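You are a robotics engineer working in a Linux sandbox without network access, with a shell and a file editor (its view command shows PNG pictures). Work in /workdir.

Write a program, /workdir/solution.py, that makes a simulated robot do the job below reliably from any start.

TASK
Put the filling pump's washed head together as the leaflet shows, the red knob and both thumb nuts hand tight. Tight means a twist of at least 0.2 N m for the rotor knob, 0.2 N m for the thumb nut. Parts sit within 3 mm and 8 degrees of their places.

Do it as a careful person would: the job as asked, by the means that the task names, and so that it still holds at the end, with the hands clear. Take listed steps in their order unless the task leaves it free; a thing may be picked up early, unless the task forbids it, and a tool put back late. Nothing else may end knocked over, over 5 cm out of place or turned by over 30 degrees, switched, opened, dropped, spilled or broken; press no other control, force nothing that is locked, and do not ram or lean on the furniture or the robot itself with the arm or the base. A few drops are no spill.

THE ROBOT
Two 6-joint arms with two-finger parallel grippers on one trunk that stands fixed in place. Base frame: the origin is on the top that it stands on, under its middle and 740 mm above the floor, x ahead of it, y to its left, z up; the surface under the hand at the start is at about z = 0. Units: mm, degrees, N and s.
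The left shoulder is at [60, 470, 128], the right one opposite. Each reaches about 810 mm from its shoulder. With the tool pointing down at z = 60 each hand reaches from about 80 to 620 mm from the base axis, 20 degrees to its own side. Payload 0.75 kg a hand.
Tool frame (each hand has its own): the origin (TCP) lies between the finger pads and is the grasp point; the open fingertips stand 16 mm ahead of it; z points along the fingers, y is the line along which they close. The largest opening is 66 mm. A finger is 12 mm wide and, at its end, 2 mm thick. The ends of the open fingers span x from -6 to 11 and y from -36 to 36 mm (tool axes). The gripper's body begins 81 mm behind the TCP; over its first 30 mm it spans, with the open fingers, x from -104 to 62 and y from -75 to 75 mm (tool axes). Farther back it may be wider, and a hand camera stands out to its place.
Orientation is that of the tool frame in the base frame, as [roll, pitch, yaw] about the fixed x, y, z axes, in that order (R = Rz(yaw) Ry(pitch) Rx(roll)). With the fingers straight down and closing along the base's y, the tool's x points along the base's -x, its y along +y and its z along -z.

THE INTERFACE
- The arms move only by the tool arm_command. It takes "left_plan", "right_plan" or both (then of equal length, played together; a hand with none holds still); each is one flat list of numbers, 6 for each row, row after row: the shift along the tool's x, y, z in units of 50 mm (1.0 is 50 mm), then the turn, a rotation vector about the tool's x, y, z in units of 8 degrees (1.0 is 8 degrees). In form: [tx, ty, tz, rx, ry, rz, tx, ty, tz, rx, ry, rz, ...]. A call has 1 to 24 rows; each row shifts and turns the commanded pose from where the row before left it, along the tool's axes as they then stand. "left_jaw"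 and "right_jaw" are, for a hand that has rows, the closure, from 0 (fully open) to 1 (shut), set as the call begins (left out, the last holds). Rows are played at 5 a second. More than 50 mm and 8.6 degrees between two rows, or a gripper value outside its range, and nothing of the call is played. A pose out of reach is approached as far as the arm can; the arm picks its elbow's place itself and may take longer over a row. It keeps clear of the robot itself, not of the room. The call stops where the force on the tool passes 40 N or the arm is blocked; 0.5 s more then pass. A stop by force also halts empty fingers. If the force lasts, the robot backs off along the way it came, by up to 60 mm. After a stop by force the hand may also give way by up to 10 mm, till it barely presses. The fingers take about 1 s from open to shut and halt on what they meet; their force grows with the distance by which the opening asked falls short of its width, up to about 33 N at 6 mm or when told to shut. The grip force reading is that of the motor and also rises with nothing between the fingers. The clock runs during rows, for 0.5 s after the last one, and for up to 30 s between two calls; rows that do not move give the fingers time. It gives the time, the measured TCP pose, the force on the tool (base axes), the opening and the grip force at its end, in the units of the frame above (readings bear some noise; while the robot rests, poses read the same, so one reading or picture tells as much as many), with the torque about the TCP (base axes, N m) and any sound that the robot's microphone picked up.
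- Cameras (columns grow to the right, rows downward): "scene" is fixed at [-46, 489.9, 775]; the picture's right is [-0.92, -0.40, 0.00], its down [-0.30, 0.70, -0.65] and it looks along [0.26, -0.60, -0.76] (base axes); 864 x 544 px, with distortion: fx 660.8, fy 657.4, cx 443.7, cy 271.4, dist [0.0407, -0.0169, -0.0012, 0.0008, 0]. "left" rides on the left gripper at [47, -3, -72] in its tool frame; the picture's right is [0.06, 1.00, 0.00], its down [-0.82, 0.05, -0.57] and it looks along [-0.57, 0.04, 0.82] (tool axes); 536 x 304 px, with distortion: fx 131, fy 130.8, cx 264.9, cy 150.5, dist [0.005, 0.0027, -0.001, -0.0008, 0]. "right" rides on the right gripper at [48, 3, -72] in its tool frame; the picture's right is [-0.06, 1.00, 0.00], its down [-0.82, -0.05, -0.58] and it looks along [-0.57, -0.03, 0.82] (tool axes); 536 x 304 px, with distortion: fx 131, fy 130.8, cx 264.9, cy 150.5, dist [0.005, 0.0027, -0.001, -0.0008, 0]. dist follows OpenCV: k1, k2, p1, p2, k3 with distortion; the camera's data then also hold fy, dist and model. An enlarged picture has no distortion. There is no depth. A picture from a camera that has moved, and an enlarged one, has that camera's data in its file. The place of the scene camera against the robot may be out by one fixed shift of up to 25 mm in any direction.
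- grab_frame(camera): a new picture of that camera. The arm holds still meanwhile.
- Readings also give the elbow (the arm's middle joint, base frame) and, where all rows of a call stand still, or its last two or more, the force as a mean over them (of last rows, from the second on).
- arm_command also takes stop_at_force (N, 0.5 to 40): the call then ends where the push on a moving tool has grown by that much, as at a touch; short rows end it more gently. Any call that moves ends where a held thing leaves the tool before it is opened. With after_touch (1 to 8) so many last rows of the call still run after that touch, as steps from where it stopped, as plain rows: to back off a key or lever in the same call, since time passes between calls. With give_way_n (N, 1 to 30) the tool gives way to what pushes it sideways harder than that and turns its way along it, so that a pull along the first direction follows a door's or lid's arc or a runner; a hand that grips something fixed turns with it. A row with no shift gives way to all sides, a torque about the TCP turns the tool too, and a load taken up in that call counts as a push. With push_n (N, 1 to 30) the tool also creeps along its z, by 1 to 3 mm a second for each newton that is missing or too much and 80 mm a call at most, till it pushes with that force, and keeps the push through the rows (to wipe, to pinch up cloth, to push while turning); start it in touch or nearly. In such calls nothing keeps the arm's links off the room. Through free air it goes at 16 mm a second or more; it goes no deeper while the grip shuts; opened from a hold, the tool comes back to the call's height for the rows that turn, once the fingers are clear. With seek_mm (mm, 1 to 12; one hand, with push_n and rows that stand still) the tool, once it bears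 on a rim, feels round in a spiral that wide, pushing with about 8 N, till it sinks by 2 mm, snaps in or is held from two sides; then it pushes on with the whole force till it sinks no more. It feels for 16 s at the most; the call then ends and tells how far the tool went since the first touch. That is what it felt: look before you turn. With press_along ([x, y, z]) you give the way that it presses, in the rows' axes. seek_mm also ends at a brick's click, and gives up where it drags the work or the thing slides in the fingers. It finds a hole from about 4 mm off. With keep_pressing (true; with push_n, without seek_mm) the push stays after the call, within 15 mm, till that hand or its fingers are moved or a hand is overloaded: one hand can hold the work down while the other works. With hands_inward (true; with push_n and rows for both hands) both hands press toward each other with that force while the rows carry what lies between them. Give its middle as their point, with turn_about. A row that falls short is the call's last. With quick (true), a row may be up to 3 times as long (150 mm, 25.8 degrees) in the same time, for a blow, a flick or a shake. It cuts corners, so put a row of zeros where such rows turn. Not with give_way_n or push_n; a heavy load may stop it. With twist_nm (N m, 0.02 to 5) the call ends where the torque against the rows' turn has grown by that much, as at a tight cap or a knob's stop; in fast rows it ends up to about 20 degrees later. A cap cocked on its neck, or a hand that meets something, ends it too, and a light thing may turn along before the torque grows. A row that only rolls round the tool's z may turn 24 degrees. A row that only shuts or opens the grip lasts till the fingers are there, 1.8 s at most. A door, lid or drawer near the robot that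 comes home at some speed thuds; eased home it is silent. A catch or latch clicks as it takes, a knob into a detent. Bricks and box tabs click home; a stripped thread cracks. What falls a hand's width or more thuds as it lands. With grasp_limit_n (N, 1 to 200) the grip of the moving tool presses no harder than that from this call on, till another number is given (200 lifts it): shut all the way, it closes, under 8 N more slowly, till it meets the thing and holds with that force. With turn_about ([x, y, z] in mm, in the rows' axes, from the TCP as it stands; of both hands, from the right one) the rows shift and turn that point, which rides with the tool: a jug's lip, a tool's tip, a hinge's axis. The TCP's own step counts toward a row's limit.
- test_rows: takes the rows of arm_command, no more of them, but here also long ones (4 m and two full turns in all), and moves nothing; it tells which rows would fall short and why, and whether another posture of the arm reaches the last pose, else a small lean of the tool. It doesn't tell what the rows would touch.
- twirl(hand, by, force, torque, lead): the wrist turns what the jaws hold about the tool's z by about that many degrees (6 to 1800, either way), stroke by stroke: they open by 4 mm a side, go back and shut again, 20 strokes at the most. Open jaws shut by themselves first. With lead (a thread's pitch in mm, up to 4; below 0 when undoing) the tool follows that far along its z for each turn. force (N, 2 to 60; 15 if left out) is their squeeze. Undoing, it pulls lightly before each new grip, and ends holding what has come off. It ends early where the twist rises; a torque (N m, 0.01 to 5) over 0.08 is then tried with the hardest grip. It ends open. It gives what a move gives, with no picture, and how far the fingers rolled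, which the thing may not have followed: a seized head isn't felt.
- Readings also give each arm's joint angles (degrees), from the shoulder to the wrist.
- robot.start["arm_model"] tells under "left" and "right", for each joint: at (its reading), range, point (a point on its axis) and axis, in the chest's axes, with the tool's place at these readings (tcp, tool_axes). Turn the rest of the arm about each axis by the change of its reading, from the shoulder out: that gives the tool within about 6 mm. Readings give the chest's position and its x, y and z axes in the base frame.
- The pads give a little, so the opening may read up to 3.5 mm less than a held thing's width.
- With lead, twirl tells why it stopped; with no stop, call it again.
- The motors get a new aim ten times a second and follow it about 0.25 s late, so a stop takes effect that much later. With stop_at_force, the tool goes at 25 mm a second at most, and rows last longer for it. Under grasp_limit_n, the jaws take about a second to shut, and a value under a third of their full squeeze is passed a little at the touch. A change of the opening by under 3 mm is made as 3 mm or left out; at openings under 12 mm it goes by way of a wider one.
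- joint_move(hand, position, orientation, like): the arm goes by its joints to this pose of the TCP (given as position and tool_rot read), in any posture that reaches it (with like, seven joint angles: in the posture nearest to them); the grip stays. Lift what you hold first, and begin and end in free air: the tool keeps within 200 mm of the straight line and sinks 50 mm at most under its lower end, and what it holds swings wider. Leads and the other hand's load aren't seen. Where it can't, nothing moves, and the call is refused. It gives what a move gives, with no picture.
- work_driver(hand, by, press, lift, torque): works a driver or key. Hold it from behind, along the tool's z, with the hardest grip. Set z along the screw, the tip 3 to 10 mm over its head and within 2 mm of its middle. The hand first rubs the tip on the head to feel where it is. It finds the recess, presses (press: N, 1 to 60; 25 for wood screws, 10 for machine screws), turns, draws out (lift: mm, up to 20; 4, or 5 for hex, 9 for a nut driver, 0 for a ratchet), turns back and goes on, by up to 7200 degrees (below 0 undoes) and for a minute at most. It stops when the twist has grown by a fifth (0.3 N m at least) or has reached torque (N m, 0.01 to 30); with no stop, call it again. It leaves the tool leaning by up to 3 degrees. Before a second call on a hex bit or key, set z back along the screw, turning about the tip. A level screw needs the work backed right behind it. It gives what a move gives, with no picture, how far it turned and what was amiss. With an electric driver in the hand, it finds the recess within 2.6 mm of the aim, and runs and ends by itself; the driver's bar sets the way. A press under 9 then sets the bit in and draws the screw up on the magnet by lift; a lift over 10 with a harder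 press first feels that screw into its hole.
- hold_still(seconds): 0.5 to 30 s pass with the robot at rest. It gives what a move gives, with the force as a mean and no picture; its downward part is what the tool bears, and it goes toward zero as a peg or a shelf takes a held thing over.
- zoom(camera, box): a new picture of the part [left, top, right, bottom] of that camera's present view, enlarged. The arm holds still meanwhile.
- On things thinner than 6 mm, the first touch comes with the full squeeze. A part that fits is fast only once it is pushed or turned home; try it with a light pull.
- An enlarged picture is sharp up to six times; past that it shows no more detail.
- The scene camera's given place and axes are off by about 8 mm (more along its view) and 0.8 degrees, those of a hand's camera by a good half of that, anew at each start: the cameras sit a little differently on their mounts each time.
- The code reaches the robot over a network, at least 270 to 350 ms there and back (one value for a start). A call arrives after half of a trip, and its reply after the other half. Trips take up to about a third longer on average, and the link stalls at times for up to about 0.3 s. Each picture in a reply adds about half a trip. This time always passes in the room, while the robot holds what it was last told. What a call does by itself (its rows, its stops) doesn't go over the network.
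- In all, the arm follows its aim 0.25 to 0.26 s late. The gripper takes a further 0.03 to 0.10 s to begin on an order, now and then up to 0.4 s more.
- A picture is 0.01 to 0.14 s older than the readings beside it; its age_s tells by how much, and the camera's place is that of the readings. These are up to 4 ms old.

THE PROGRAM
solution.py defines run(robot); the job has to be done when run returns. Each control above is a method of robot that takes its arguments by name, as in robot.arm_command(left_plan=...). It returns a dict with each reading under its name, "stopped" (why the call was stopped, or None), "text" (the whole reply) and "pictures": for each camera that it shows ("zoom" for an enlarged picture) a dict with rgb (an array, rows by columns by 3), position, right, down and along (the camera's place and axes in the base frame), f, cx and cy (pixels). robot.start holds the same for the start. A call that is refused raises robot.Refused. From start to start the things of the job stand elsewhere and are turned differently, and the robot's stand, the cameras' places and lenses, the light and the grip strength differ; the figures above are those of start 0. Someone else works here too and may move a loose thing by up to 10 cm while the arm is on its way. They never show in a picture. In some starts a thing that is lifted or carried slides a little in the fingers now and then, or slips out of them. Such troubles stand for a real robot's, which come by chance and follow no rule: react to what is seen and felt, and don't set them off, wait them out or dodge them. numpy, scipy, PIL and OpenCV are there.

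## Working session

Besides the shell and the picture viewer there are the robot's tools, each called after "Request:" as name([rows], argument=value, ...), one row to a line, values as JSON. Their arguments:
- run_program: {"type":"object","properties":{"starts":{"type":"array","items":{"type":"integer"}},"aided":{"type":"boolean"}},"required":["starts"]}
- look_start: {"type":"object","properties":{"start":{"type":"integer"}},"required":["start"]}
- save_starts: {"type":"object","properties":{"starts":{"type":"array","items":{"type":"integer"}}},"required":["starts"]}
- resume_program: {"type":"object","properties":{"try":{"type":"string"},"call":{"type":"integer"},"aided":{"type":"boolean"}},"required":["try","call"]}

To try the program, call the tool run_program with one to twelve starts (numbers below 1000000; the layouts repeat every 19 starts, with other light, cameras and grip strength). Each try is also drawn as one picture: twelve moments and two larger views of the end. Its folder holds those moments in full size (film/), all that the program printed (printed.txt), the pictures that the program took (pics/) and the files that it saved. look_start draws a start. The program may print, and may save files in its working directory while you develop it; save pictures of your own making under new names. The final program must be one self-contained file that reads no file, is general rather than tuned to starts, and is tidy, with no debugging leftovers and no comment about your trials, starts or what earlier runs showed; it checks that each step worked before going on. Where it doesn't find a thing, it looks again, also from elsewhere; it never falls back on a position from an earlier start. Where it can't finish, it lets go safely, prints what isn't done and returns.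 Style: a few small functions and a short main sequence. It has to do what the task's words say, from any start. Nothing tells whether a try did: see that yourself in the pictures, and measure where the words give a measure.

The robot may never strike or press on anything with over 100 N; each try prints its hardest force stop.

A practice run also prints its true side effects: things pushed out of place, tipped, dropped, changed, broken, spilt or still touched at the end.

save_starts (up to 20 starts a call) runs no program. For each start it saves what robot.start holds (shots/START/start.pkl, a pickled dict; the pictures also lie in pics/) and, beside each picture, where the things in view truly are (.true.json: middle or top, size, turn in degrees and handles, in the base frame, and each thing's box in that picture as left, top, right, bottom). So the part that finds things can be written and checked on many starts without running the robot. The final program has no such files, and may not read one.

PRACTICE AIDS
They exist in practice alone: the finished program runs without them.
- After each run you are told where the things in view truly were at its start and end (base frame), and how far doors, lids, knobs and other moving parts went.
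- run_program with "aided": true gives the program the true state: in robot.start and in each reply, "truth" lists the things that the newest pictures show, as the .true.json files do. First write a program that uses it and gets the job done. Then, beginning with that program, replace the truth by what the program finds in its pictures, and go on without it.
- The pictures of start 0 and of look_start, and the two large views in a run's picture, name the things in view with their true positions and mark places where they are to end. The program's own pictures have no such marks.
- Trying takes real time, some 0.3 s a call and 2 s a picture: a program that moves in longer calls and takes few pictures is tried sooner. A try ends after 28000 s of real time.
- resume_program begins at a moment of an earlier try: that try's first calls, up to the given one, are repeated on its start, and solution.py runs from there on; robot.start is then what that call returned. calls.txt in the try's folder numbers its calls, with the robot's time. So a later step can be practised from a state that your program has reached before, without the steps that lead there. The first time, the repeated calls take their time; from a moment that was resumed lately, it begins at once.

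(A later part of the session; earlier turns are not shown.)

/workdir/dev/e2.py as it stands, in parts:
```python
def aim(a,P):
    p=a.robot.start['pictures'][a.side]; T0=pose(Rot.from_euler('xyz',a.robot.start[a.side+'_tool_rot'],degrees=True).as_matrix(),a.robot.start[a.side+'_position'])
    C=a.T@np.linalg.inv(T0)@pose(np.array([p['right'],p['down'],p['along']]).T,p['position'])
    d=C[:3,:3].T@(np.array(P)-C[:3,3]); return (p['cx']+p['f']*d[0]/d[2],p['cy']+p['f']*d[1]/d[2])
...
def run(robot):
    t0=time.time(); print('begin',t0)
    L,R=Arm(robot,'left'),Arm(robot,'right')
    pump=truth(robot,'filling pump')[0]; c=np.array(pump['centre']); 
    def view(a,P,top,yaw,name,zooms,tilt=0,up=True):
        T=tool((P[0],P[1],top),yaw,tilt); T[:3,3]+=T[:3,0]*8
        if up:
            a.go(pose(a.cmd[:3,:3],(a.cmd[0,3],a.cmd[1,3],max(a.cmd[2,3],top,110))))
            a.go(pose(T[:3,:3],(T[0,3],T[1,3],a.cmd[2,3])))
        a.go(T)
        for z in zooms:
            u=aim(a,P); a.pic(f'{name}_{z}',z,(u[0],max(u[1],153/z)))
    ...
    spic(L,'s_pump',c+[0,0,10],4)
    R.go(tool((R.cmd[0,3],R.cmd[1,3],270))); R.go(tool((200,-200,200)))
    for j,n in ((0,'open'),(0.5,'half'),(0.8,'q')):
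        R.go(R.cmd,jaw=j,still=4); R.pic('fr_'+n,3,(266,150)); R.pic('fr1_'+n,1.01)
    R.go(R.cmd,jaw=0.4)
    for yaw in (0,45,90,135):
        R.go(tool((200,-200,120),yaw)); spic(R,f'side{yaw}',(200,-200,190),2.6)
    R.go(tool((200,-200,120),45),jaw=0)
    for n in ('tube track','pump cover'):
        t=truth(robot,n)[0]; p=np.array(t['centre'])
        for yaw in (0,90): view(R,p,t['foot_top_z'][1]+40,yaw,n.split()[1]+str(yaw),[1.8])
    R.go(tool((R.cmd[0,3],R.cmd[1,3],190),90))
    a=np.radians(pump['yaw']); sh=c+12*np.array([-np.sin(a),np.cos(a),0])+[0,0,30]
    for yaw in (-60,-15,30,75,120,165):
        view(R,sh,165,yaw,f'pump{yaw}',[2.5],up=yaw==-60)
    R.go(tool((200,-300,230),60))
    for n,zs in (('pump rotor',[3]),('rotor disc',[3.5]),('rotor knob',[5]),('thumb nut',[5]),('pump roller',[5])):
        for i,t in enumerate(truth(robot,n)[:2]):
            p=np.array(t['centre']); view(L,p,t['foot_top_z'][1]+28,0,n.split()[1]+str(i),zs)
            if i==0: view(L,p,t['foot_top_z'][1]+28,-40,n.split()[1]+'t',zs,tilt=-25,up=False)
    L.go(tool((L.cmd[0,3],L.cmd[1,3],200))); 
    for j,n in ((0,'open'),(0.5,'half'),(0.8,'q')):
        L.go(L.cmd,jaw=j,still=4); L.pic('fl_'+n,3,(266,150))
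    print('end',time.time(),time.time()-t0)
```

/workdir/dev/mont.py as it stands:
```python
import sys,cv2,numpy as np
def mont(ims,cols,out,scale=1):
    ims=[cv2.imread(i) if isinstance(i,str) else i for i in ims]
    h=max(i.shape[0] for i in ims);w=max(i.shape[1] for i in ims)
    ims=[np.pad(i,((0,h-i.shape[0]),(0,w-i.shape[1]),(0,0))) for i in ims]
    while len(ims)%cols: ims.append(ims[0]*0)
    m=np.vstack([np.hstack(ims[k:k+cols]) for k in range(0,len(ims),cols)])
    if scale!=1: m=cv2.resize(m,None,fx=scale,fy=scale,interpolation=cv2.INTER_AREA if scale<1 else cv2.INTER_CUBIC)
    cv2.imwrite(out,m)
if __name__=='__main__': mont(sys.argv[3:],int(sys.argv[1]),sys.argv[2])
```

View /tmp/a.png

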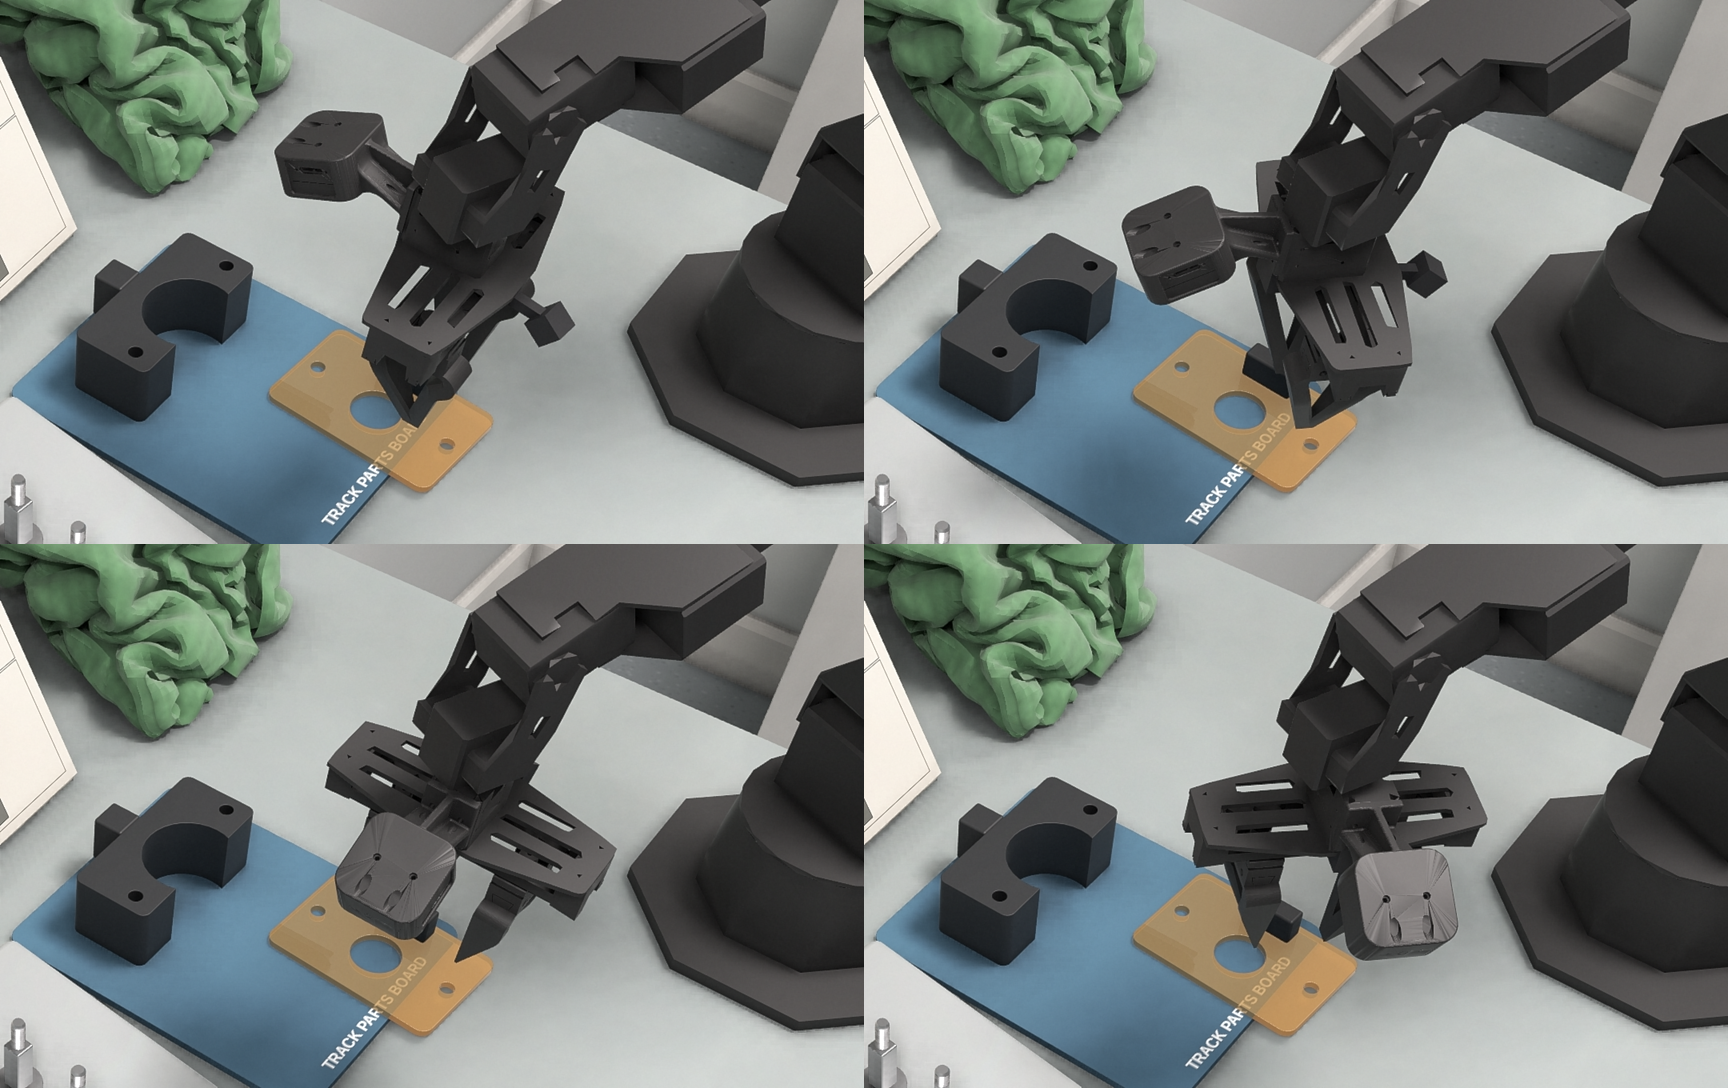

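View /tmp/b.png

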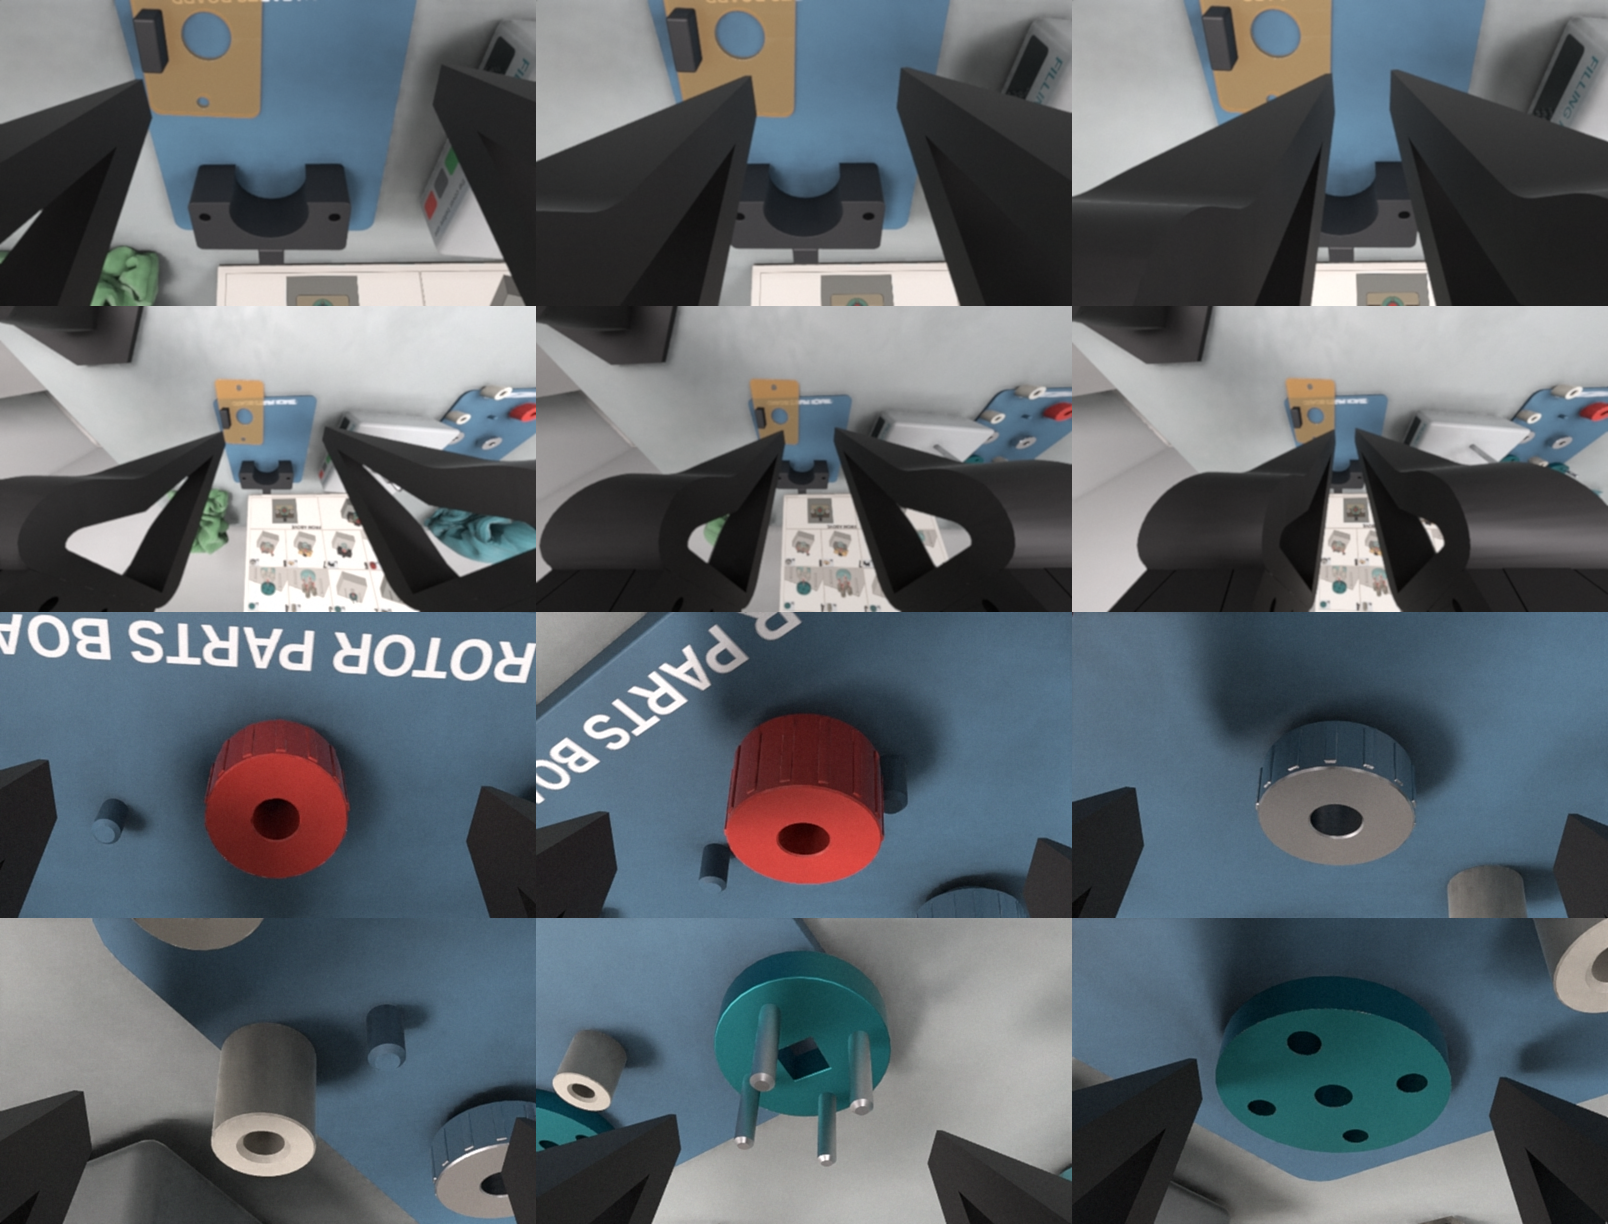

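```bash
cd /workdir
cat > dev/geo.py <<'EOF'
import numpy as np
import cv2
from numpy.lib.stride_tricks import sliding_window_view
from scipy.spatial.transform import Rotation

UP = np.array([0.0, 0.0, 1.0])
inv, norm = np.linalg.inv, np.linalg.norm


def pose(at=(0, 0, 0), turn=(0, 0, 0)):
    """A 4x4 pose from a place (mm) and a rotation vector (degrees)."""
    T = np.eye(4)
    T[:3, :3] = cv2.Rodrigues(np.radians(np.array(turn, float)))[0]
    T[:3, 3] = at
    return T


def turn_of(T):
    return Rotation.from_matrix(T[:3, :3]).as_rotvec(degrees=True)


def carry(T, points):
    return np.asarray(points, float) @ T[:3, :3].T + T[:3, 3]


def moved(T, shift=(0, 0, 0), turn=(0, 0, 0), about=None):
    """T turned about a point (its own origin by default) and shifted, in the outer axes."""
    about = T[:3, 3] if about is None else np.asarray(about)
    return pose(about + shift, turn) @ pose(-about) @ T


def swing(a, b):
    """The shortest rotation vector that takes direction a to direction b."""
    axis = np.cross(a, b)
    return np.degrees(np.arctan2(norm(axis), a @ b)) * axis / (norm(axis) + 1e-12)


def wrap(angle, period=360):
    return (angle + period / 2) % period - period / 2


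def box(hx, hy, r=0.01, x=0, y=0, bevel=0):
    return (x, y, hx, hy, r, bevel)


def disc(r, x=0, y=0, bevel=0):
    return (x, y, r, r, r, bevel)


def outside(shape, p):
    """Signed distance of points from a rounded rectangle."""
    x, y, hx, hy, r, _ = shape
    a, b = np.abs(p[..., 0] - x) - hx + r, np.abs(p[..., 1] - y) - hy + r
    return np.hypot(np.maximum(a, 0), np.maximum(b, 0)) + np.minimum(np.maximum(a, b), 0) - r


def rim(shape, step):
    """Points round a rounded rectangle, and the outward normals there."""
    x, y, hx, hy, r, _ = shape
    a = (np.arange(4)[:, None] + np.linspace(0, 1, 17)).ravel() * np.pi / 2
    n = np.c_[np.cos(a), np.sin(a)]
    p = np.repeat([[1, 1], [-1, 1], [-1, -1], [1, -1]], 17, 0) * [hx - r, hy - r] + r * n + [x, y]
    ring = np.c_[p, n][np.arange(69) % 68]
    s = np.r_[0, np.cumsum(norm(np.diff(ring[:, :2], axis=0), axis=1))]
    count = COUNT(max(16, round(s[-1] / step)))
    at = (np.arange(count) + 0.5) * s[-1] / count
    out = np.stack([np.interp(at, s, c) for c in ring.T], 1)
    return out[:, :2], out[:, 2:]

COUNT = lambda n: n


class Model:
    """A thing made of upright prisms, each given as (bottom, top, outline, holes...)."""

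    def __init__(self, solids, step=1.5):
        self.solids, self.step = solids, step
        rims, self.walls = [], []
        for z0, z1, *loops in solids:
            for k, shape in enumerate(loops):
                p, n = rim(shape, step)
                keep = np.abs(self.section(loops, p)) < 0.1
                p, n, bevel = p[keep], n[keep], shape[5]
                levels = [(z0, 0), (z1 - bevel, 0)] + [(z1, bevel if k else -bevel)] * (bevel > 0)
                for z, out in levels:
                    rims.append(np.c_[p + out * n, np.full(len(p), z), -n[:, 1], n[:, 0], np.zeros(len(p))])
            if z1 - z0 > 3:
                self.walls.append((loops[0], np.linspace(z0 + 0.7, z1 - 0.7 - loops[0][5], COUNT(int((z1 - z0) / step) + 1))))
        self.rims = np.vstack(rims)
        self.low, self.high = self.rims[:, :3].min(0), self.rims[:, :3].max(0)
        self.middle = (self.low + self.high) / 2

    @staticmethod
    def section(loops, p, under_top=9.0):
        d = outside(loops[0], p) + np.maximum(loops[0][5] - under_top, 0)
        for hole in loops[1:]:
            d = np.maximum(d, np.maximum(hole[5] - under_top, 0) - outside(hole, p))
        return d

    def distance(self, p):
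        """Roughly how far points lie outside the thing."""
        return np.min([np.maximum(self.section(loops, p), np.maximum(z0 - p[..., 2], p[..., 2] - z1))
                       for z0, z1, *loops in self.solids], 0)

    def edges(self, eye):
        """Points and directions of the rims and of the walls' outlines as seen from eye."""
        out = [self.rims]
        for (x, y, hx, hy, r, _), z in self.walls:
            corners = np.array([[1, 1], [-1, 1], [-1, -1], [1, -1]]) * [hx - r, hy - r] + [x, y]
            if r > 0.9:
                d = eye[:2] - corners
                toward = np.arctan2(d[:, 1], d[:, 0])
                off = wrap(toward - toward[0], 2 * np.pi)
                spread = np.arccos(np.minimum(r / (norm(d, axis=1) + 1e-9), 1))
                ends = [off.argmin(), off.argmax()]
                a = toward[ends] + spread[ends] * [1, -1]
                corners = corners[ends] + r * np.c_[np.cos(a), np.sin(a)]
            out += [np.c_[np.tile(c, (len(z), 1)), z, np.tile(UP, (len(z), 1))] for c in corners]
        return np.vstack(out)

    def hides(self, points, eye):
        """Which of the points the thing hides from eye (all in its own frame)."""
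        hidden = np.zeros(len(points), bool)
        ray = eye - points
        ray = ray / norm(ray, axis=1)[:, None] + 1e-9
        for z0, z1, *loops in self.solids:
            x, y, hx, hy = loops[0][:4]
            a, b = ([x - hx, y - hy, z0] - points) / ray, ([x + hx, y + hy, z1] - points) / ray
            enter, leave = np.maximum(np.minimum(a, b).max(1), 0.3), np.maximum(a, b).min(1)
            i = np.flatnonzero((leave > enter + 0.05) & ~hidden)
            t = enter[i, None] + (leave - enter)[i, None] * np.array([0.02, 0.1, 0.22, 0.36, 0.5, 0.64, 0.78, 0.9, 0.98])
            p = points[i, None] + t[..., None] * ray[i, None]
            hidden[i] = (self.section(loops, p, z1 - p[..., 2]) < -0.12).any(1)
        return hidden


class View:
    """An enlarged picture, with the pose of its camera."""

    def __init__(self, picture, camera):
        self.rgb, self.camera = picture["rgb"], camera
        self.f, self.centre = picture["f"], np.array([picture["cx"], picture["cy"]])
        self.tone = cv2.GaussianBlur(np.log(self.rgb.astype(np.float32) + 30), (0, 0), 0.8)
        self.free = np.zeros(self.rgb.shape[:2], np.uint8)
        self.free[3:-3, 3:-3] = 1
        self.maps = {}

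    def pixel(self, points):
        p = carry(inv(self.camera), points)
        return self.f * p[..., :2] / np.maximum(p[..., 2:], 1) + self.centre

    def scale(self, point):
        """Pixels to the millimetre at that point."""
        return self.f / max(carry(inv(self.camera), point)[2], 1)

    def ground(self, pixel, z):
        """Where the ray through a pixel meets the height z."""
        d = (np.asarray(pixel, float) - self.centre) / self.f
        ray = np.concatenate([d, np.ones_like(d[..., :1])], -1) @ self.camera[:3, :3].T
        return self.camera[:3, 3] + ray * (z - self.camera[2, 3]) / np.minimum(ray[..., 2:], -1e-3)

    def shows(self, pixel):
        return sample(self.free, pixel[None], cv2.INTER_NEAREST)[0] > 0

    def contour(self, model, X, blockers=()):
        """The edge points of a thing at X that should be in sight, their pixels and normals."""
        eye = self.camera[:3, 3]
        edges = model.edges(carry(inv(X), eye))
        P = carry(X, edges[:, :3])
        uv = self.pixel(P)
        along = self.pixel(P + edges[:, 3:] @ X[:3, :3].T * 0.1) - uv
        i = np.flatnonzero(self.shows(uv))
        for other, Y in [(model, X), *blockers]:
            i = i[~other.hides(carry(inv(Y), P[i]), carry(inv(Y), eye))]
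        self.index = i
        return edges[i, :3], uv[i], along[i, ::-1] * [1, -1] / (norm(along[i], axis=1)[:, None] + 1e-9)

    def profiles(self, uv, n, reach):
        """Edge strength across each contour point, from -reach to +reach pixels."""
        s = np.arange(-reach - 1, reach + 2)[None, :, None]
        line = uv[:, None] + s * n[:, None]
        side = (n[:, ::-1] * [1, -1])[:, None]
        tone = sum(sample(self.tone, line + k * side) for k in (-1.5, 0, 1.5)) / 3
        slope = norm(tone[:, 2:] - tone[:, :-2], axis=2) / 2
        return slope * sample(self.free, line[:, 1:-1], cv2.INTER_NEAREST)


def sample(image, pixels, mode=cv2.INTER_LINEAR):
    return cv2.remap(image, pixels.astype(np.float32), None, mode)


FAINT = 0.012


def peaks(slope):
    """Place (to a fraction of a pixel) and weight of each local maximum in the profiles."""
    a, b, c = slope[:, :-2], slope[:, 1:-1], slope[:, 2:]
    at = np.arange(b.shape[1]) - b.shape[1] // 2 + np.clip((c - a) / (2 * (2 * b - a - c) + 1e-9), -0.5, 0.5)
    return at, ((b >= a) & (b > c)) * b ** 2 / (b ** 2 + (2 * FAINT) ** 2)


def refine(view, model, X, blockers=(), slack=(5, 5), reach=(8, 4, 3)):
    """Fit a thing's edges to the picture. Gives its pose and the share of the edges that agree."""
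    prior = np.repeat([1 / slack[0], 1 / slack[1]], 3) ** 2
    total = np.zeros(6)
    for width in reach:
        P, uv, n = view.contour(model, X, blockers)
        if len(P) < 15:
            return X, 0.0
        at, weight = peaks(view.profiles(uv, n, width + 2))
        middle = carry(X, model.middle)
        J = np.stack([((view.pixel(carry(moved(X, d[:3], d[3:], middle), P)) - uv) * n).sum(1) / 0.05
                      for d in np.eye(6) * 0.05], 1)
        step, rows = np.zeros(6), np.arange(len(P))
        for sigma in np.geomspace(width * 0.6, max(width * 0.2, 0.7), 5):
            w = weight * np.exp(-0.5 * ((at - (J @ step)[:, None]) / sigma) ** 2)
            best = w.argmax(1)
            w = w[rows, best]
            A = J.T * w / (4 * sigma ** 2)
            step = np.linalg.solve(A @ J + np.diag(prior), A @ at[rows, best] - prior * total)
        X, total = moved(X, step[:3], step[3:], middle), total + step
    view.last = (P, uv, n, at[rows, best], w)
    return X, w.mean()


def edge_maps(view, shrink):
    """The picture's edges sorted into 12 directions, at a smaller scale and spread out a little."""
    if shrink not in view.maps:
        small = cv2.resize(view.tone, None, fx=1 / shrink, fy=1 / shrink, interpolation=cv2.INTER_AREA)
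        gx, gy = (cv2.Scharr(small, cv2.CV_32F, *d) / 32 for d in ((1, 0), (0, 1)))
        xx, yy, xy = (gx * gx).sum(2), (gy * gy).sum(2), (gx * gy).sum(2)
        angle, power = np.arctan2(2 * xy, xx - yy), xx + yy
        power = power / (power + 0.5 * cv2.blur(power, (7, 7)) + FAINT ** 2)
        power *= cv2.resize(view.free, power.shape[::-1], interpolation=cv2.INTER_NEAREST)
        maps = np.stack([power * np.exp(5 * (np.cos(angle - k * np.pi / 6) - 1)) for k in range(12)])
        view.maps[shrink] = np.stack([cv2.GaussianBlur(m, (0, 0), 0.8) for m in maps - maps.mean(0)]).astype(np.float32)
    return view.maps[shrink]


def match(view, model, guesses, reach, grain=0.7, blockers=(), slack=(8, 8), keep=4):
    """Slide each guess over the picture by up to reach mm, refine the likeliest; best first."""
    scale = view.scale(carry(guesses[0], model.middle))
    shrink = max(1, round(scale * grain))
    r = int(reach * scale / shrink) + 1
    windows = sliding_window_view(np.pad(edge_maps(view, shrink), ((0, 0), (r, r + 1), (r, r + 1))), (2 * r + 1,) * 2, (1, 2))
    found = []
    for X in guesses:
        _, uv, n = view.contour(model, X, blockers)
        if len(uv) < 15:
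            continue
        u, v = ((uv + 0.5) / shrink).astype(int).T
        k = np.round(np.arctan2(n[:, 1], n[:, 0]) * 12 / np.pi).astype(int) % 12
        score = windows[k, v, u].sum(0) / (len(k) + 20)
        middle = carry(X, model.middle)
        for _ in range(1 if len(guesses) > 3 else 3):
            _, top, _, at = cv2.minMaxLoc(score)
            cv2.circle(score, at, 4, -1, -1)
            shift = view.ground(view.pixel(middle) + (np.array(at) - r) * shrink, middle[2]) - middle
            found.append((top, moved(X, shift)))
    found.sort(key=lambda f: -f[0])
    fits = [refine(view, model, X, blockers, slack, (3 * shrink + 2, 2 * shrink + 1, 4, 3)) for _, X in found[:keep]]
    return sorted(fits, key=lambda f: -f[1]) or [(guesses[0], 0.0)]
EOF
cat > dev/dims.py <<'EOF'
import sys,pickle,glob,time; sys.path.insert(0,'/workdir/dev')
import geo
from geo import *
from mont import mont
from scipy.optimize import least_squares
def cam(p):
    C=np.eye(4); C[:3,:3]=Rotation.from_matrix(np.array([p['right'],p['down'],p['along']]).T).as_matrix(); C[:3,3]=p['position']; return C
def load(f):
    p=pickle.load(open(f,'rb')); v=View(p,cam(p)); v.p=p; return v
def draw(v,model,X,bl=(),s=1,img=None):
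    im=cv2.resize(v.rgb[:,:,::-1],None,fx=s,fy=s,interpolation=cv2.INTER_CUBIC) if img is None else img
    P,uv,n=v.contour(model,X,bl)
    for u in uv: cv2.circle(im,tuple((((u+.5)*s-.5)*16).astype(int).tolist()),12,(0,255,255),-1,cv2.LINE_AA,4)
    return im
PINS=[(1,0),(0,1),(-1,0),(0,-1)]
D={}
D['pump rotor']=(dict(h=12,H=39,pr=3,pc=19,sq=6.4,b=1),lambda d:[(0,d['h'],disc(27),box(d['sq'],d['sq']))]+[(d['h'],d['H'],disc(d['pr'],d['pc']*x,d['pc']*y,d['b'])) for x,y in PINS],['H'])
D['rotor disc']=(dict(h=9,c=4.5,pr=3.5,pc=19),lambda d:[(0,d['h'],disc(27),disc(d['c']),*[disc(d['pr'],d['pc']*x,d['pc']*y) for x,y in PINS])],[])
D['pump roller']=(dict(h=20,c=3.4,b=1),lambda d:[(0,d['h'],disc(8.5),disc(d['c'],bevel=d['b']))],[])
D['rotor knob']=(dict(R=12.5,h=5,hr=8,c=4.2,H=20),lambda d:[(0,d['h'],disc(d['hr']),disc(d['c'])),(d['h'],d['H'],disc(d['R']),disc(d['c']))],['R'])
D['thumb nut']=(dict(R=12.5,h=5,hr=8,c=4.2,H=14),lambda d:[(0,d['h'],disc(d['hr']),disc(d['c'])),(d['h'],d['H'],disc(d['R']),disc(d['c']))],['R'])
D['tube track']=(dict(H=46,f=-14,bk=46,r=6,R=30,s=50,sr=4.6,tw=10,tb=64,t0=10,t1=42,W=62),lambda d:[(0,d['H'],box(d['W'],(d['bk']-d['f'])/2,d['r'],0,(d['bk']+d['f'])/2),disc(d['R']),disc(d['sr'],d['s']),disc(d['sr'],-d['s'])),(d['t0'],d['t1'],box(d['tw'],(d['tb']-d['bk'])/2,1,0,(d['tb']+d['bk'])/2))],['W'])
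D['pump cover']=(dict(H=5,f=-36,bk=46,r=6,R=17,s=50,sr=4.8,tw=18,ta=27,tb=39,t1=25,W=62),lambda d:[(0,d['H'],box(d['W'],(d['bk']-d['f'])/2,d['r'],0,(d['bk']+d['f'])/2),disc(d['R']),disc(d['sr'],d['s']),disc(d['sr'],-d['s'])),(d['H'],d['t1'],box(d['tw'],(d['tb']-d['ta'])/2,1.5,0,(d['tb']+d['ta'])/2))],['W'])
D['filling pump']=(dict(z=60,fr=14,fz=62,sq=6,sz=98,tr=4,tz=114,s=50,sr=4,H=124,b=1),lambda d:[(d['z'],d['fz'],disc(d['fr'])),(d['fz'],d['sz'],box(d['sq'],d['sq'])),(d['sz'],d['tz'],disc(d['tr'],bevel=d['b']))]+[(d['z'],d['H'],disc(d['sr'],k*d['s'],0,d['b'])) for k in (1,-1)],['H','s'])
OFF={'tube track':25,'pump cover':5,'filling pump':-12}
def guesses(t):
    n=t['name']; h=t['size'][2]
    base=pose(t['centre'],(0,0,t['yaw']))@pose((0,-OFF.get(n,0),-h/2))
    if t['tilt']<2: return [base]
    if t['tilt']>80: return [pose(t['centre'],(0,0,a))@pose(turn=(90,0,0))@pose((0,0,-h/2)) for a in range(0,360,15)]
    return [moved(base,turn=t['tilt']*np.array([np.cos(a),np.sin(a),0]),about=np.array(t['centre'])) for a in np.arange(8)*np.pi/4]
def truth_of(s,name):
    import json
    return [t for t in json.load(open(f'/workdir/shots/{s}/pics/000_scene.true.json'))['things'] if t['name']==name]
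def gather(name,model):
    k=name.split()[1]; out=[]
    for f in sorted(glob.glob(f'/workdir/runs/005_*/{k}*.pkl')+glob.glob(f'/workdir/runs/00[45]_*/s_{k}.pkl')):
        if '005_start18' in f and k in('nut','roller','knob'): continue
        s=int(f.split('start')[1].split('/')[0]); v=load(f); ts=truth_of(s,name)
        b=f.split('/')[-1]; t=ts[1] if b.startswith(k+'1_') else ts[0]
        if not b.startswith('s_'): v.free&=(cv2.erode((v.rgb.max(2)>55).astype(np.uint8),np.ones((7,7)))|(cv2.morphologyEx((v.rgb.max(2)<55).astype(np.uint8),cv2.MORPH_OPEN,np.ones((45,45)))==0).astype(np.uint8)) if k not in('track','cover') else 1
        X,sc=match(v,model,guesses(t),25,grain=0.7 if k not in('track','cover','pump') else 1.0)[0]
        out.append([v,X,sc,f,t])
    return out
def fitdims(name,rounds=3):
    d,mk,fixed=D[name]; d=dict(d); keys=[k for k in d if k not in fixed]
    obs=gather(name,Model(mk(d)))
    for it in range(rounds):
        counts=[]
        geo.COUNT=lambda n:(counts.append(n),n)[1]; m=Model(mk(d))
        def frozen(dd):
            c=iter(counts); geo.COUNT=lambda n:next(c); return Model(mk(dd))
        ms=[frozen({**d,k:d[k]+0.002}) for k in keys]; geo.COUNT=lambda n:n
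        Hs=np.eye(len(keys))*0.5; g=np.zeros(len(keys))
        for o in obs:
            v=o[0]; o[1],o[2]=refine(v,m,o[1],slack=(20,20),reach=(6,4,3))
        cut=np.median([o[2] for o in obs])*0.75
        for v,X,sc,f,t in obs:
            if sc<cut: continue
            P,uv,n=v.contour(m,X); idx=v.index; eye=carry(inv(X),v.camera[:3,3])
            at,w=peaks(v.profiles(uv,n,9)); sg=[4,3,2,1.5,1.2,1][min(it,5)]; w=w*np.exp(-.5*(at/sg)**2); b=w.argmax(1); r=at[np.arange(len(b)),b]; w=w.max(1)
            Jx=np.stack([((v.pixel(carry(moved(X,e[:3],e[3:]),P))-uv)*n).sum(1)/.01 for e in np.eye(6)*.01],1)
            Jd=np.stack([((v.pixel(carry(X,mm.edges(eye)[idx,:3]))-uv)*n).sum(1)/.002 if len(mm.rims)==len(m.rims) else 0*r for mm in ms],1)
            Jd=np.where(np.abs(Jd)>60,0,Jd)
            A=(Jx.T*w)@Jx+np.eye(6)*.01; B=(Jx.T*w)@Jd
            Hs+=(Jd.T*w)@Jd-B.T@np.linalg.solve(A,B); g+=(Jd.T*w)@r-B.T@np.linalg.solve(A,(Jx.T*w)@r)
        st=np.linalg.solve(Hs,g)
        for k,x in zip(keys,st): d[k]+=x
    print(name,{k:round(float(x),2) for k,x in d.items()},'scores',np.round([o[2] for o in obs],2).tolist())
    return d,obs,Model(mk(d))
if __name__=='__main__':
    name=[n for n in D if n.endswith(sys.argv[1])][0]
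    d,obs,m=fitdims(name,8)
    sel=obs[:2]+obs[2::max(1,len(obs)//7)][:7]
    ims=[draw(o[0],m,o[1]) for o in sel]
    mont([cv2.resize(i,(536,337),interpolation=cv2.INTER_AREA) if i.shape[0]>400 else i for i in ims],3,f'/tmp/d_{sys.argv[1]}.png')
    pickle.dump([(o[3],o[1],o[2],o[4]) for o in obs],open(f'/tmp/obs_{sys.argv[1]}.pkl','wb'))
EOF
for k in rotor disc roller knob nut track cover pump; do python3 dev/dims.py $k 2>&1 | tail -3; done
```

```text
    levels = [(z0, 0), (z1 - bevel, 0)] + [(z1, bevel if k else -bevel)] * (bevel > 0)
                                          ~~~~~~~~~~~~~~~~~~~~~~~~~~~~~~~^~~~~~~~~~~~~
TypeError: can't multiply sequence by non-int of type 'numpy.bool'
rotor disc {'h': 8.75, 'c': 4.41, 'pr': 3.4, 'pc': 18.5} scores [0.91, 0.92, 0.88, 0.88, 0.89, 0.86, 0.83, 0.8, 0.89, 0.9, 0.91, 0.89, 0.9, 0.9]
    levels = [(z0, 0), (z1 - bevel, 0)] + [(z1, bevel if k else -bevel)] * (bevel > 0)
                                          ~~~~~~~~~~~~~~~~~~~~~~~~~~~~~~~^~~~~~~~~~~~~
TypeError: can't multiply sequence by non-int of type 'numpy.bool'
rotor knob {'R': 12.5, 'h': 4.07, 'hr': 7.54, 'c': 4.14, 'H': 19.18} scores [0.42, 0.76, 0.74, 0.86, 0.76, 0.82, 0.66, 0.67, 0.74, 0.8, 0.81, 0.7]
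thumb nut {'R': 12.5, 'h': 3.55, 'hr': 9.33, 'c': 4.2, 'H': 12.51} scores [0.56, 0.68, 0.73, 0.07, 0.76, 0.48, 0.72, 0.54, 0.66, 0.72, 0.78, 0.67, 0.68, 0.66, 0.71, 0.66, 0.73]
tube track {'H': 45.09, 'f': -9.99, 'bk': 45.93, 'r': 6.13, 'R': 30.53, 's': 49.04, 'sr': 4.67, 'tw': 10.45, 'tb': 65.8, 't0': 10.19, 't1': 43.11, 'W': 62.0} scores [0.67, 0.59, 0.64, 0.69, 0.67, 0.71, 0.72, 0.63, 0.74, 0.6, 0.65, 0.69, 0.68, 0.62]
pump cover {'H': 4.4, 'f': -35.91, 'bk': 45.98, 'r': 8.31, 'R': 16.46, 's': 50.14, 'sr': 4.4, 'tw': 17.57, 'ta': 26.51, 'tb': 39.63, 't1': 23.88, 'W': 62.0} scores [0.71, 0.75, 0.79, 0.74, 0.74, 0.73, 0.77, 0.73, 0.8, 0.75, 0.78, 0.74, 0.65, 0.73]
    levels = [(z0, 0), (z1 - bevel, 0)] + [(z1, bevel if k else -bevel)] * (bevel > 0)
                                          ~~~~~~~~~~~~~~~~~~~~~~~~~~~~~~~^~~~~~~~~~~~~
TypeError: can't multiply sequence by non-int of type 'numpy.bool'
```

```bash
cd /workdir; sed -i 's/\* (bevel > 0)/* int(bevel > 0)/' dev/geo.py; for k in rotor roller pump; do python3 dev/dims.py $k 2>&1 | tail -3; done; python3 - <<'EOF'
import cv2,numpy as np
a=[cv2.imread(f'/tmp/d_{k}.png') for k in ('track','cover','pump','knob')]
cv2.imwrite('/tmp/a.png',np.vstack([a[0][:337],a[1][:337],a[2][337:674],a[3][:337]]))
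EOF
```

```text
pump rotor {'h': 11.4, 'H': 39.0, 'pr': 3.04, 'pc': 18.6, 'sq': 6.53, 'b': 1.3} scores [0.8, 0.82, 0.79, 0.79, 0.68, 0.72, 0.71, 0.74, 0.76, 0.77, 0.75, 0.27, 0.76, 0.8]
pump roller {'h': 19.66, 'c': 3.4, 'b': 0.94} scores [0.85, 0.86, 0.79, 0.74, 0.7, 0.83, 0.68, 0.79, 0.84, 0.78, 0.73, 0.87, 0.39, 0.69, 0.81, 0.81, 0.7]
filling pump {'z': 61.83, 'fr': 13.99, 'fz': 61.97, 'sq': 5.75, 'sz': 96.87, 'tr': 3.92, 'tz': 115.14, 's': 50.0, 'sr': 3.97, 'H': 124.0, 'b': 1.03} scores [0.43, 0.45, 0.52, 0.48, 0.49, 0.52, 0.42, 0.59, 0.43, 0.42, 0.37, 0.31, 0.55, 0.47, 0.52, 0.27, 0.42, 0.48, 0.59, 0.59, 0.44, 0.51, 0.43, 0.47, 0.44, 0.44, 0.59, 0.5, 0.62, 0.48, 0.38, 0.47, 0.53, 0.53, 0.46, 0.56, 0.44, 0.43, 0.35, 0.35, 0.52, 0.46, 0.36, 0.46]
```

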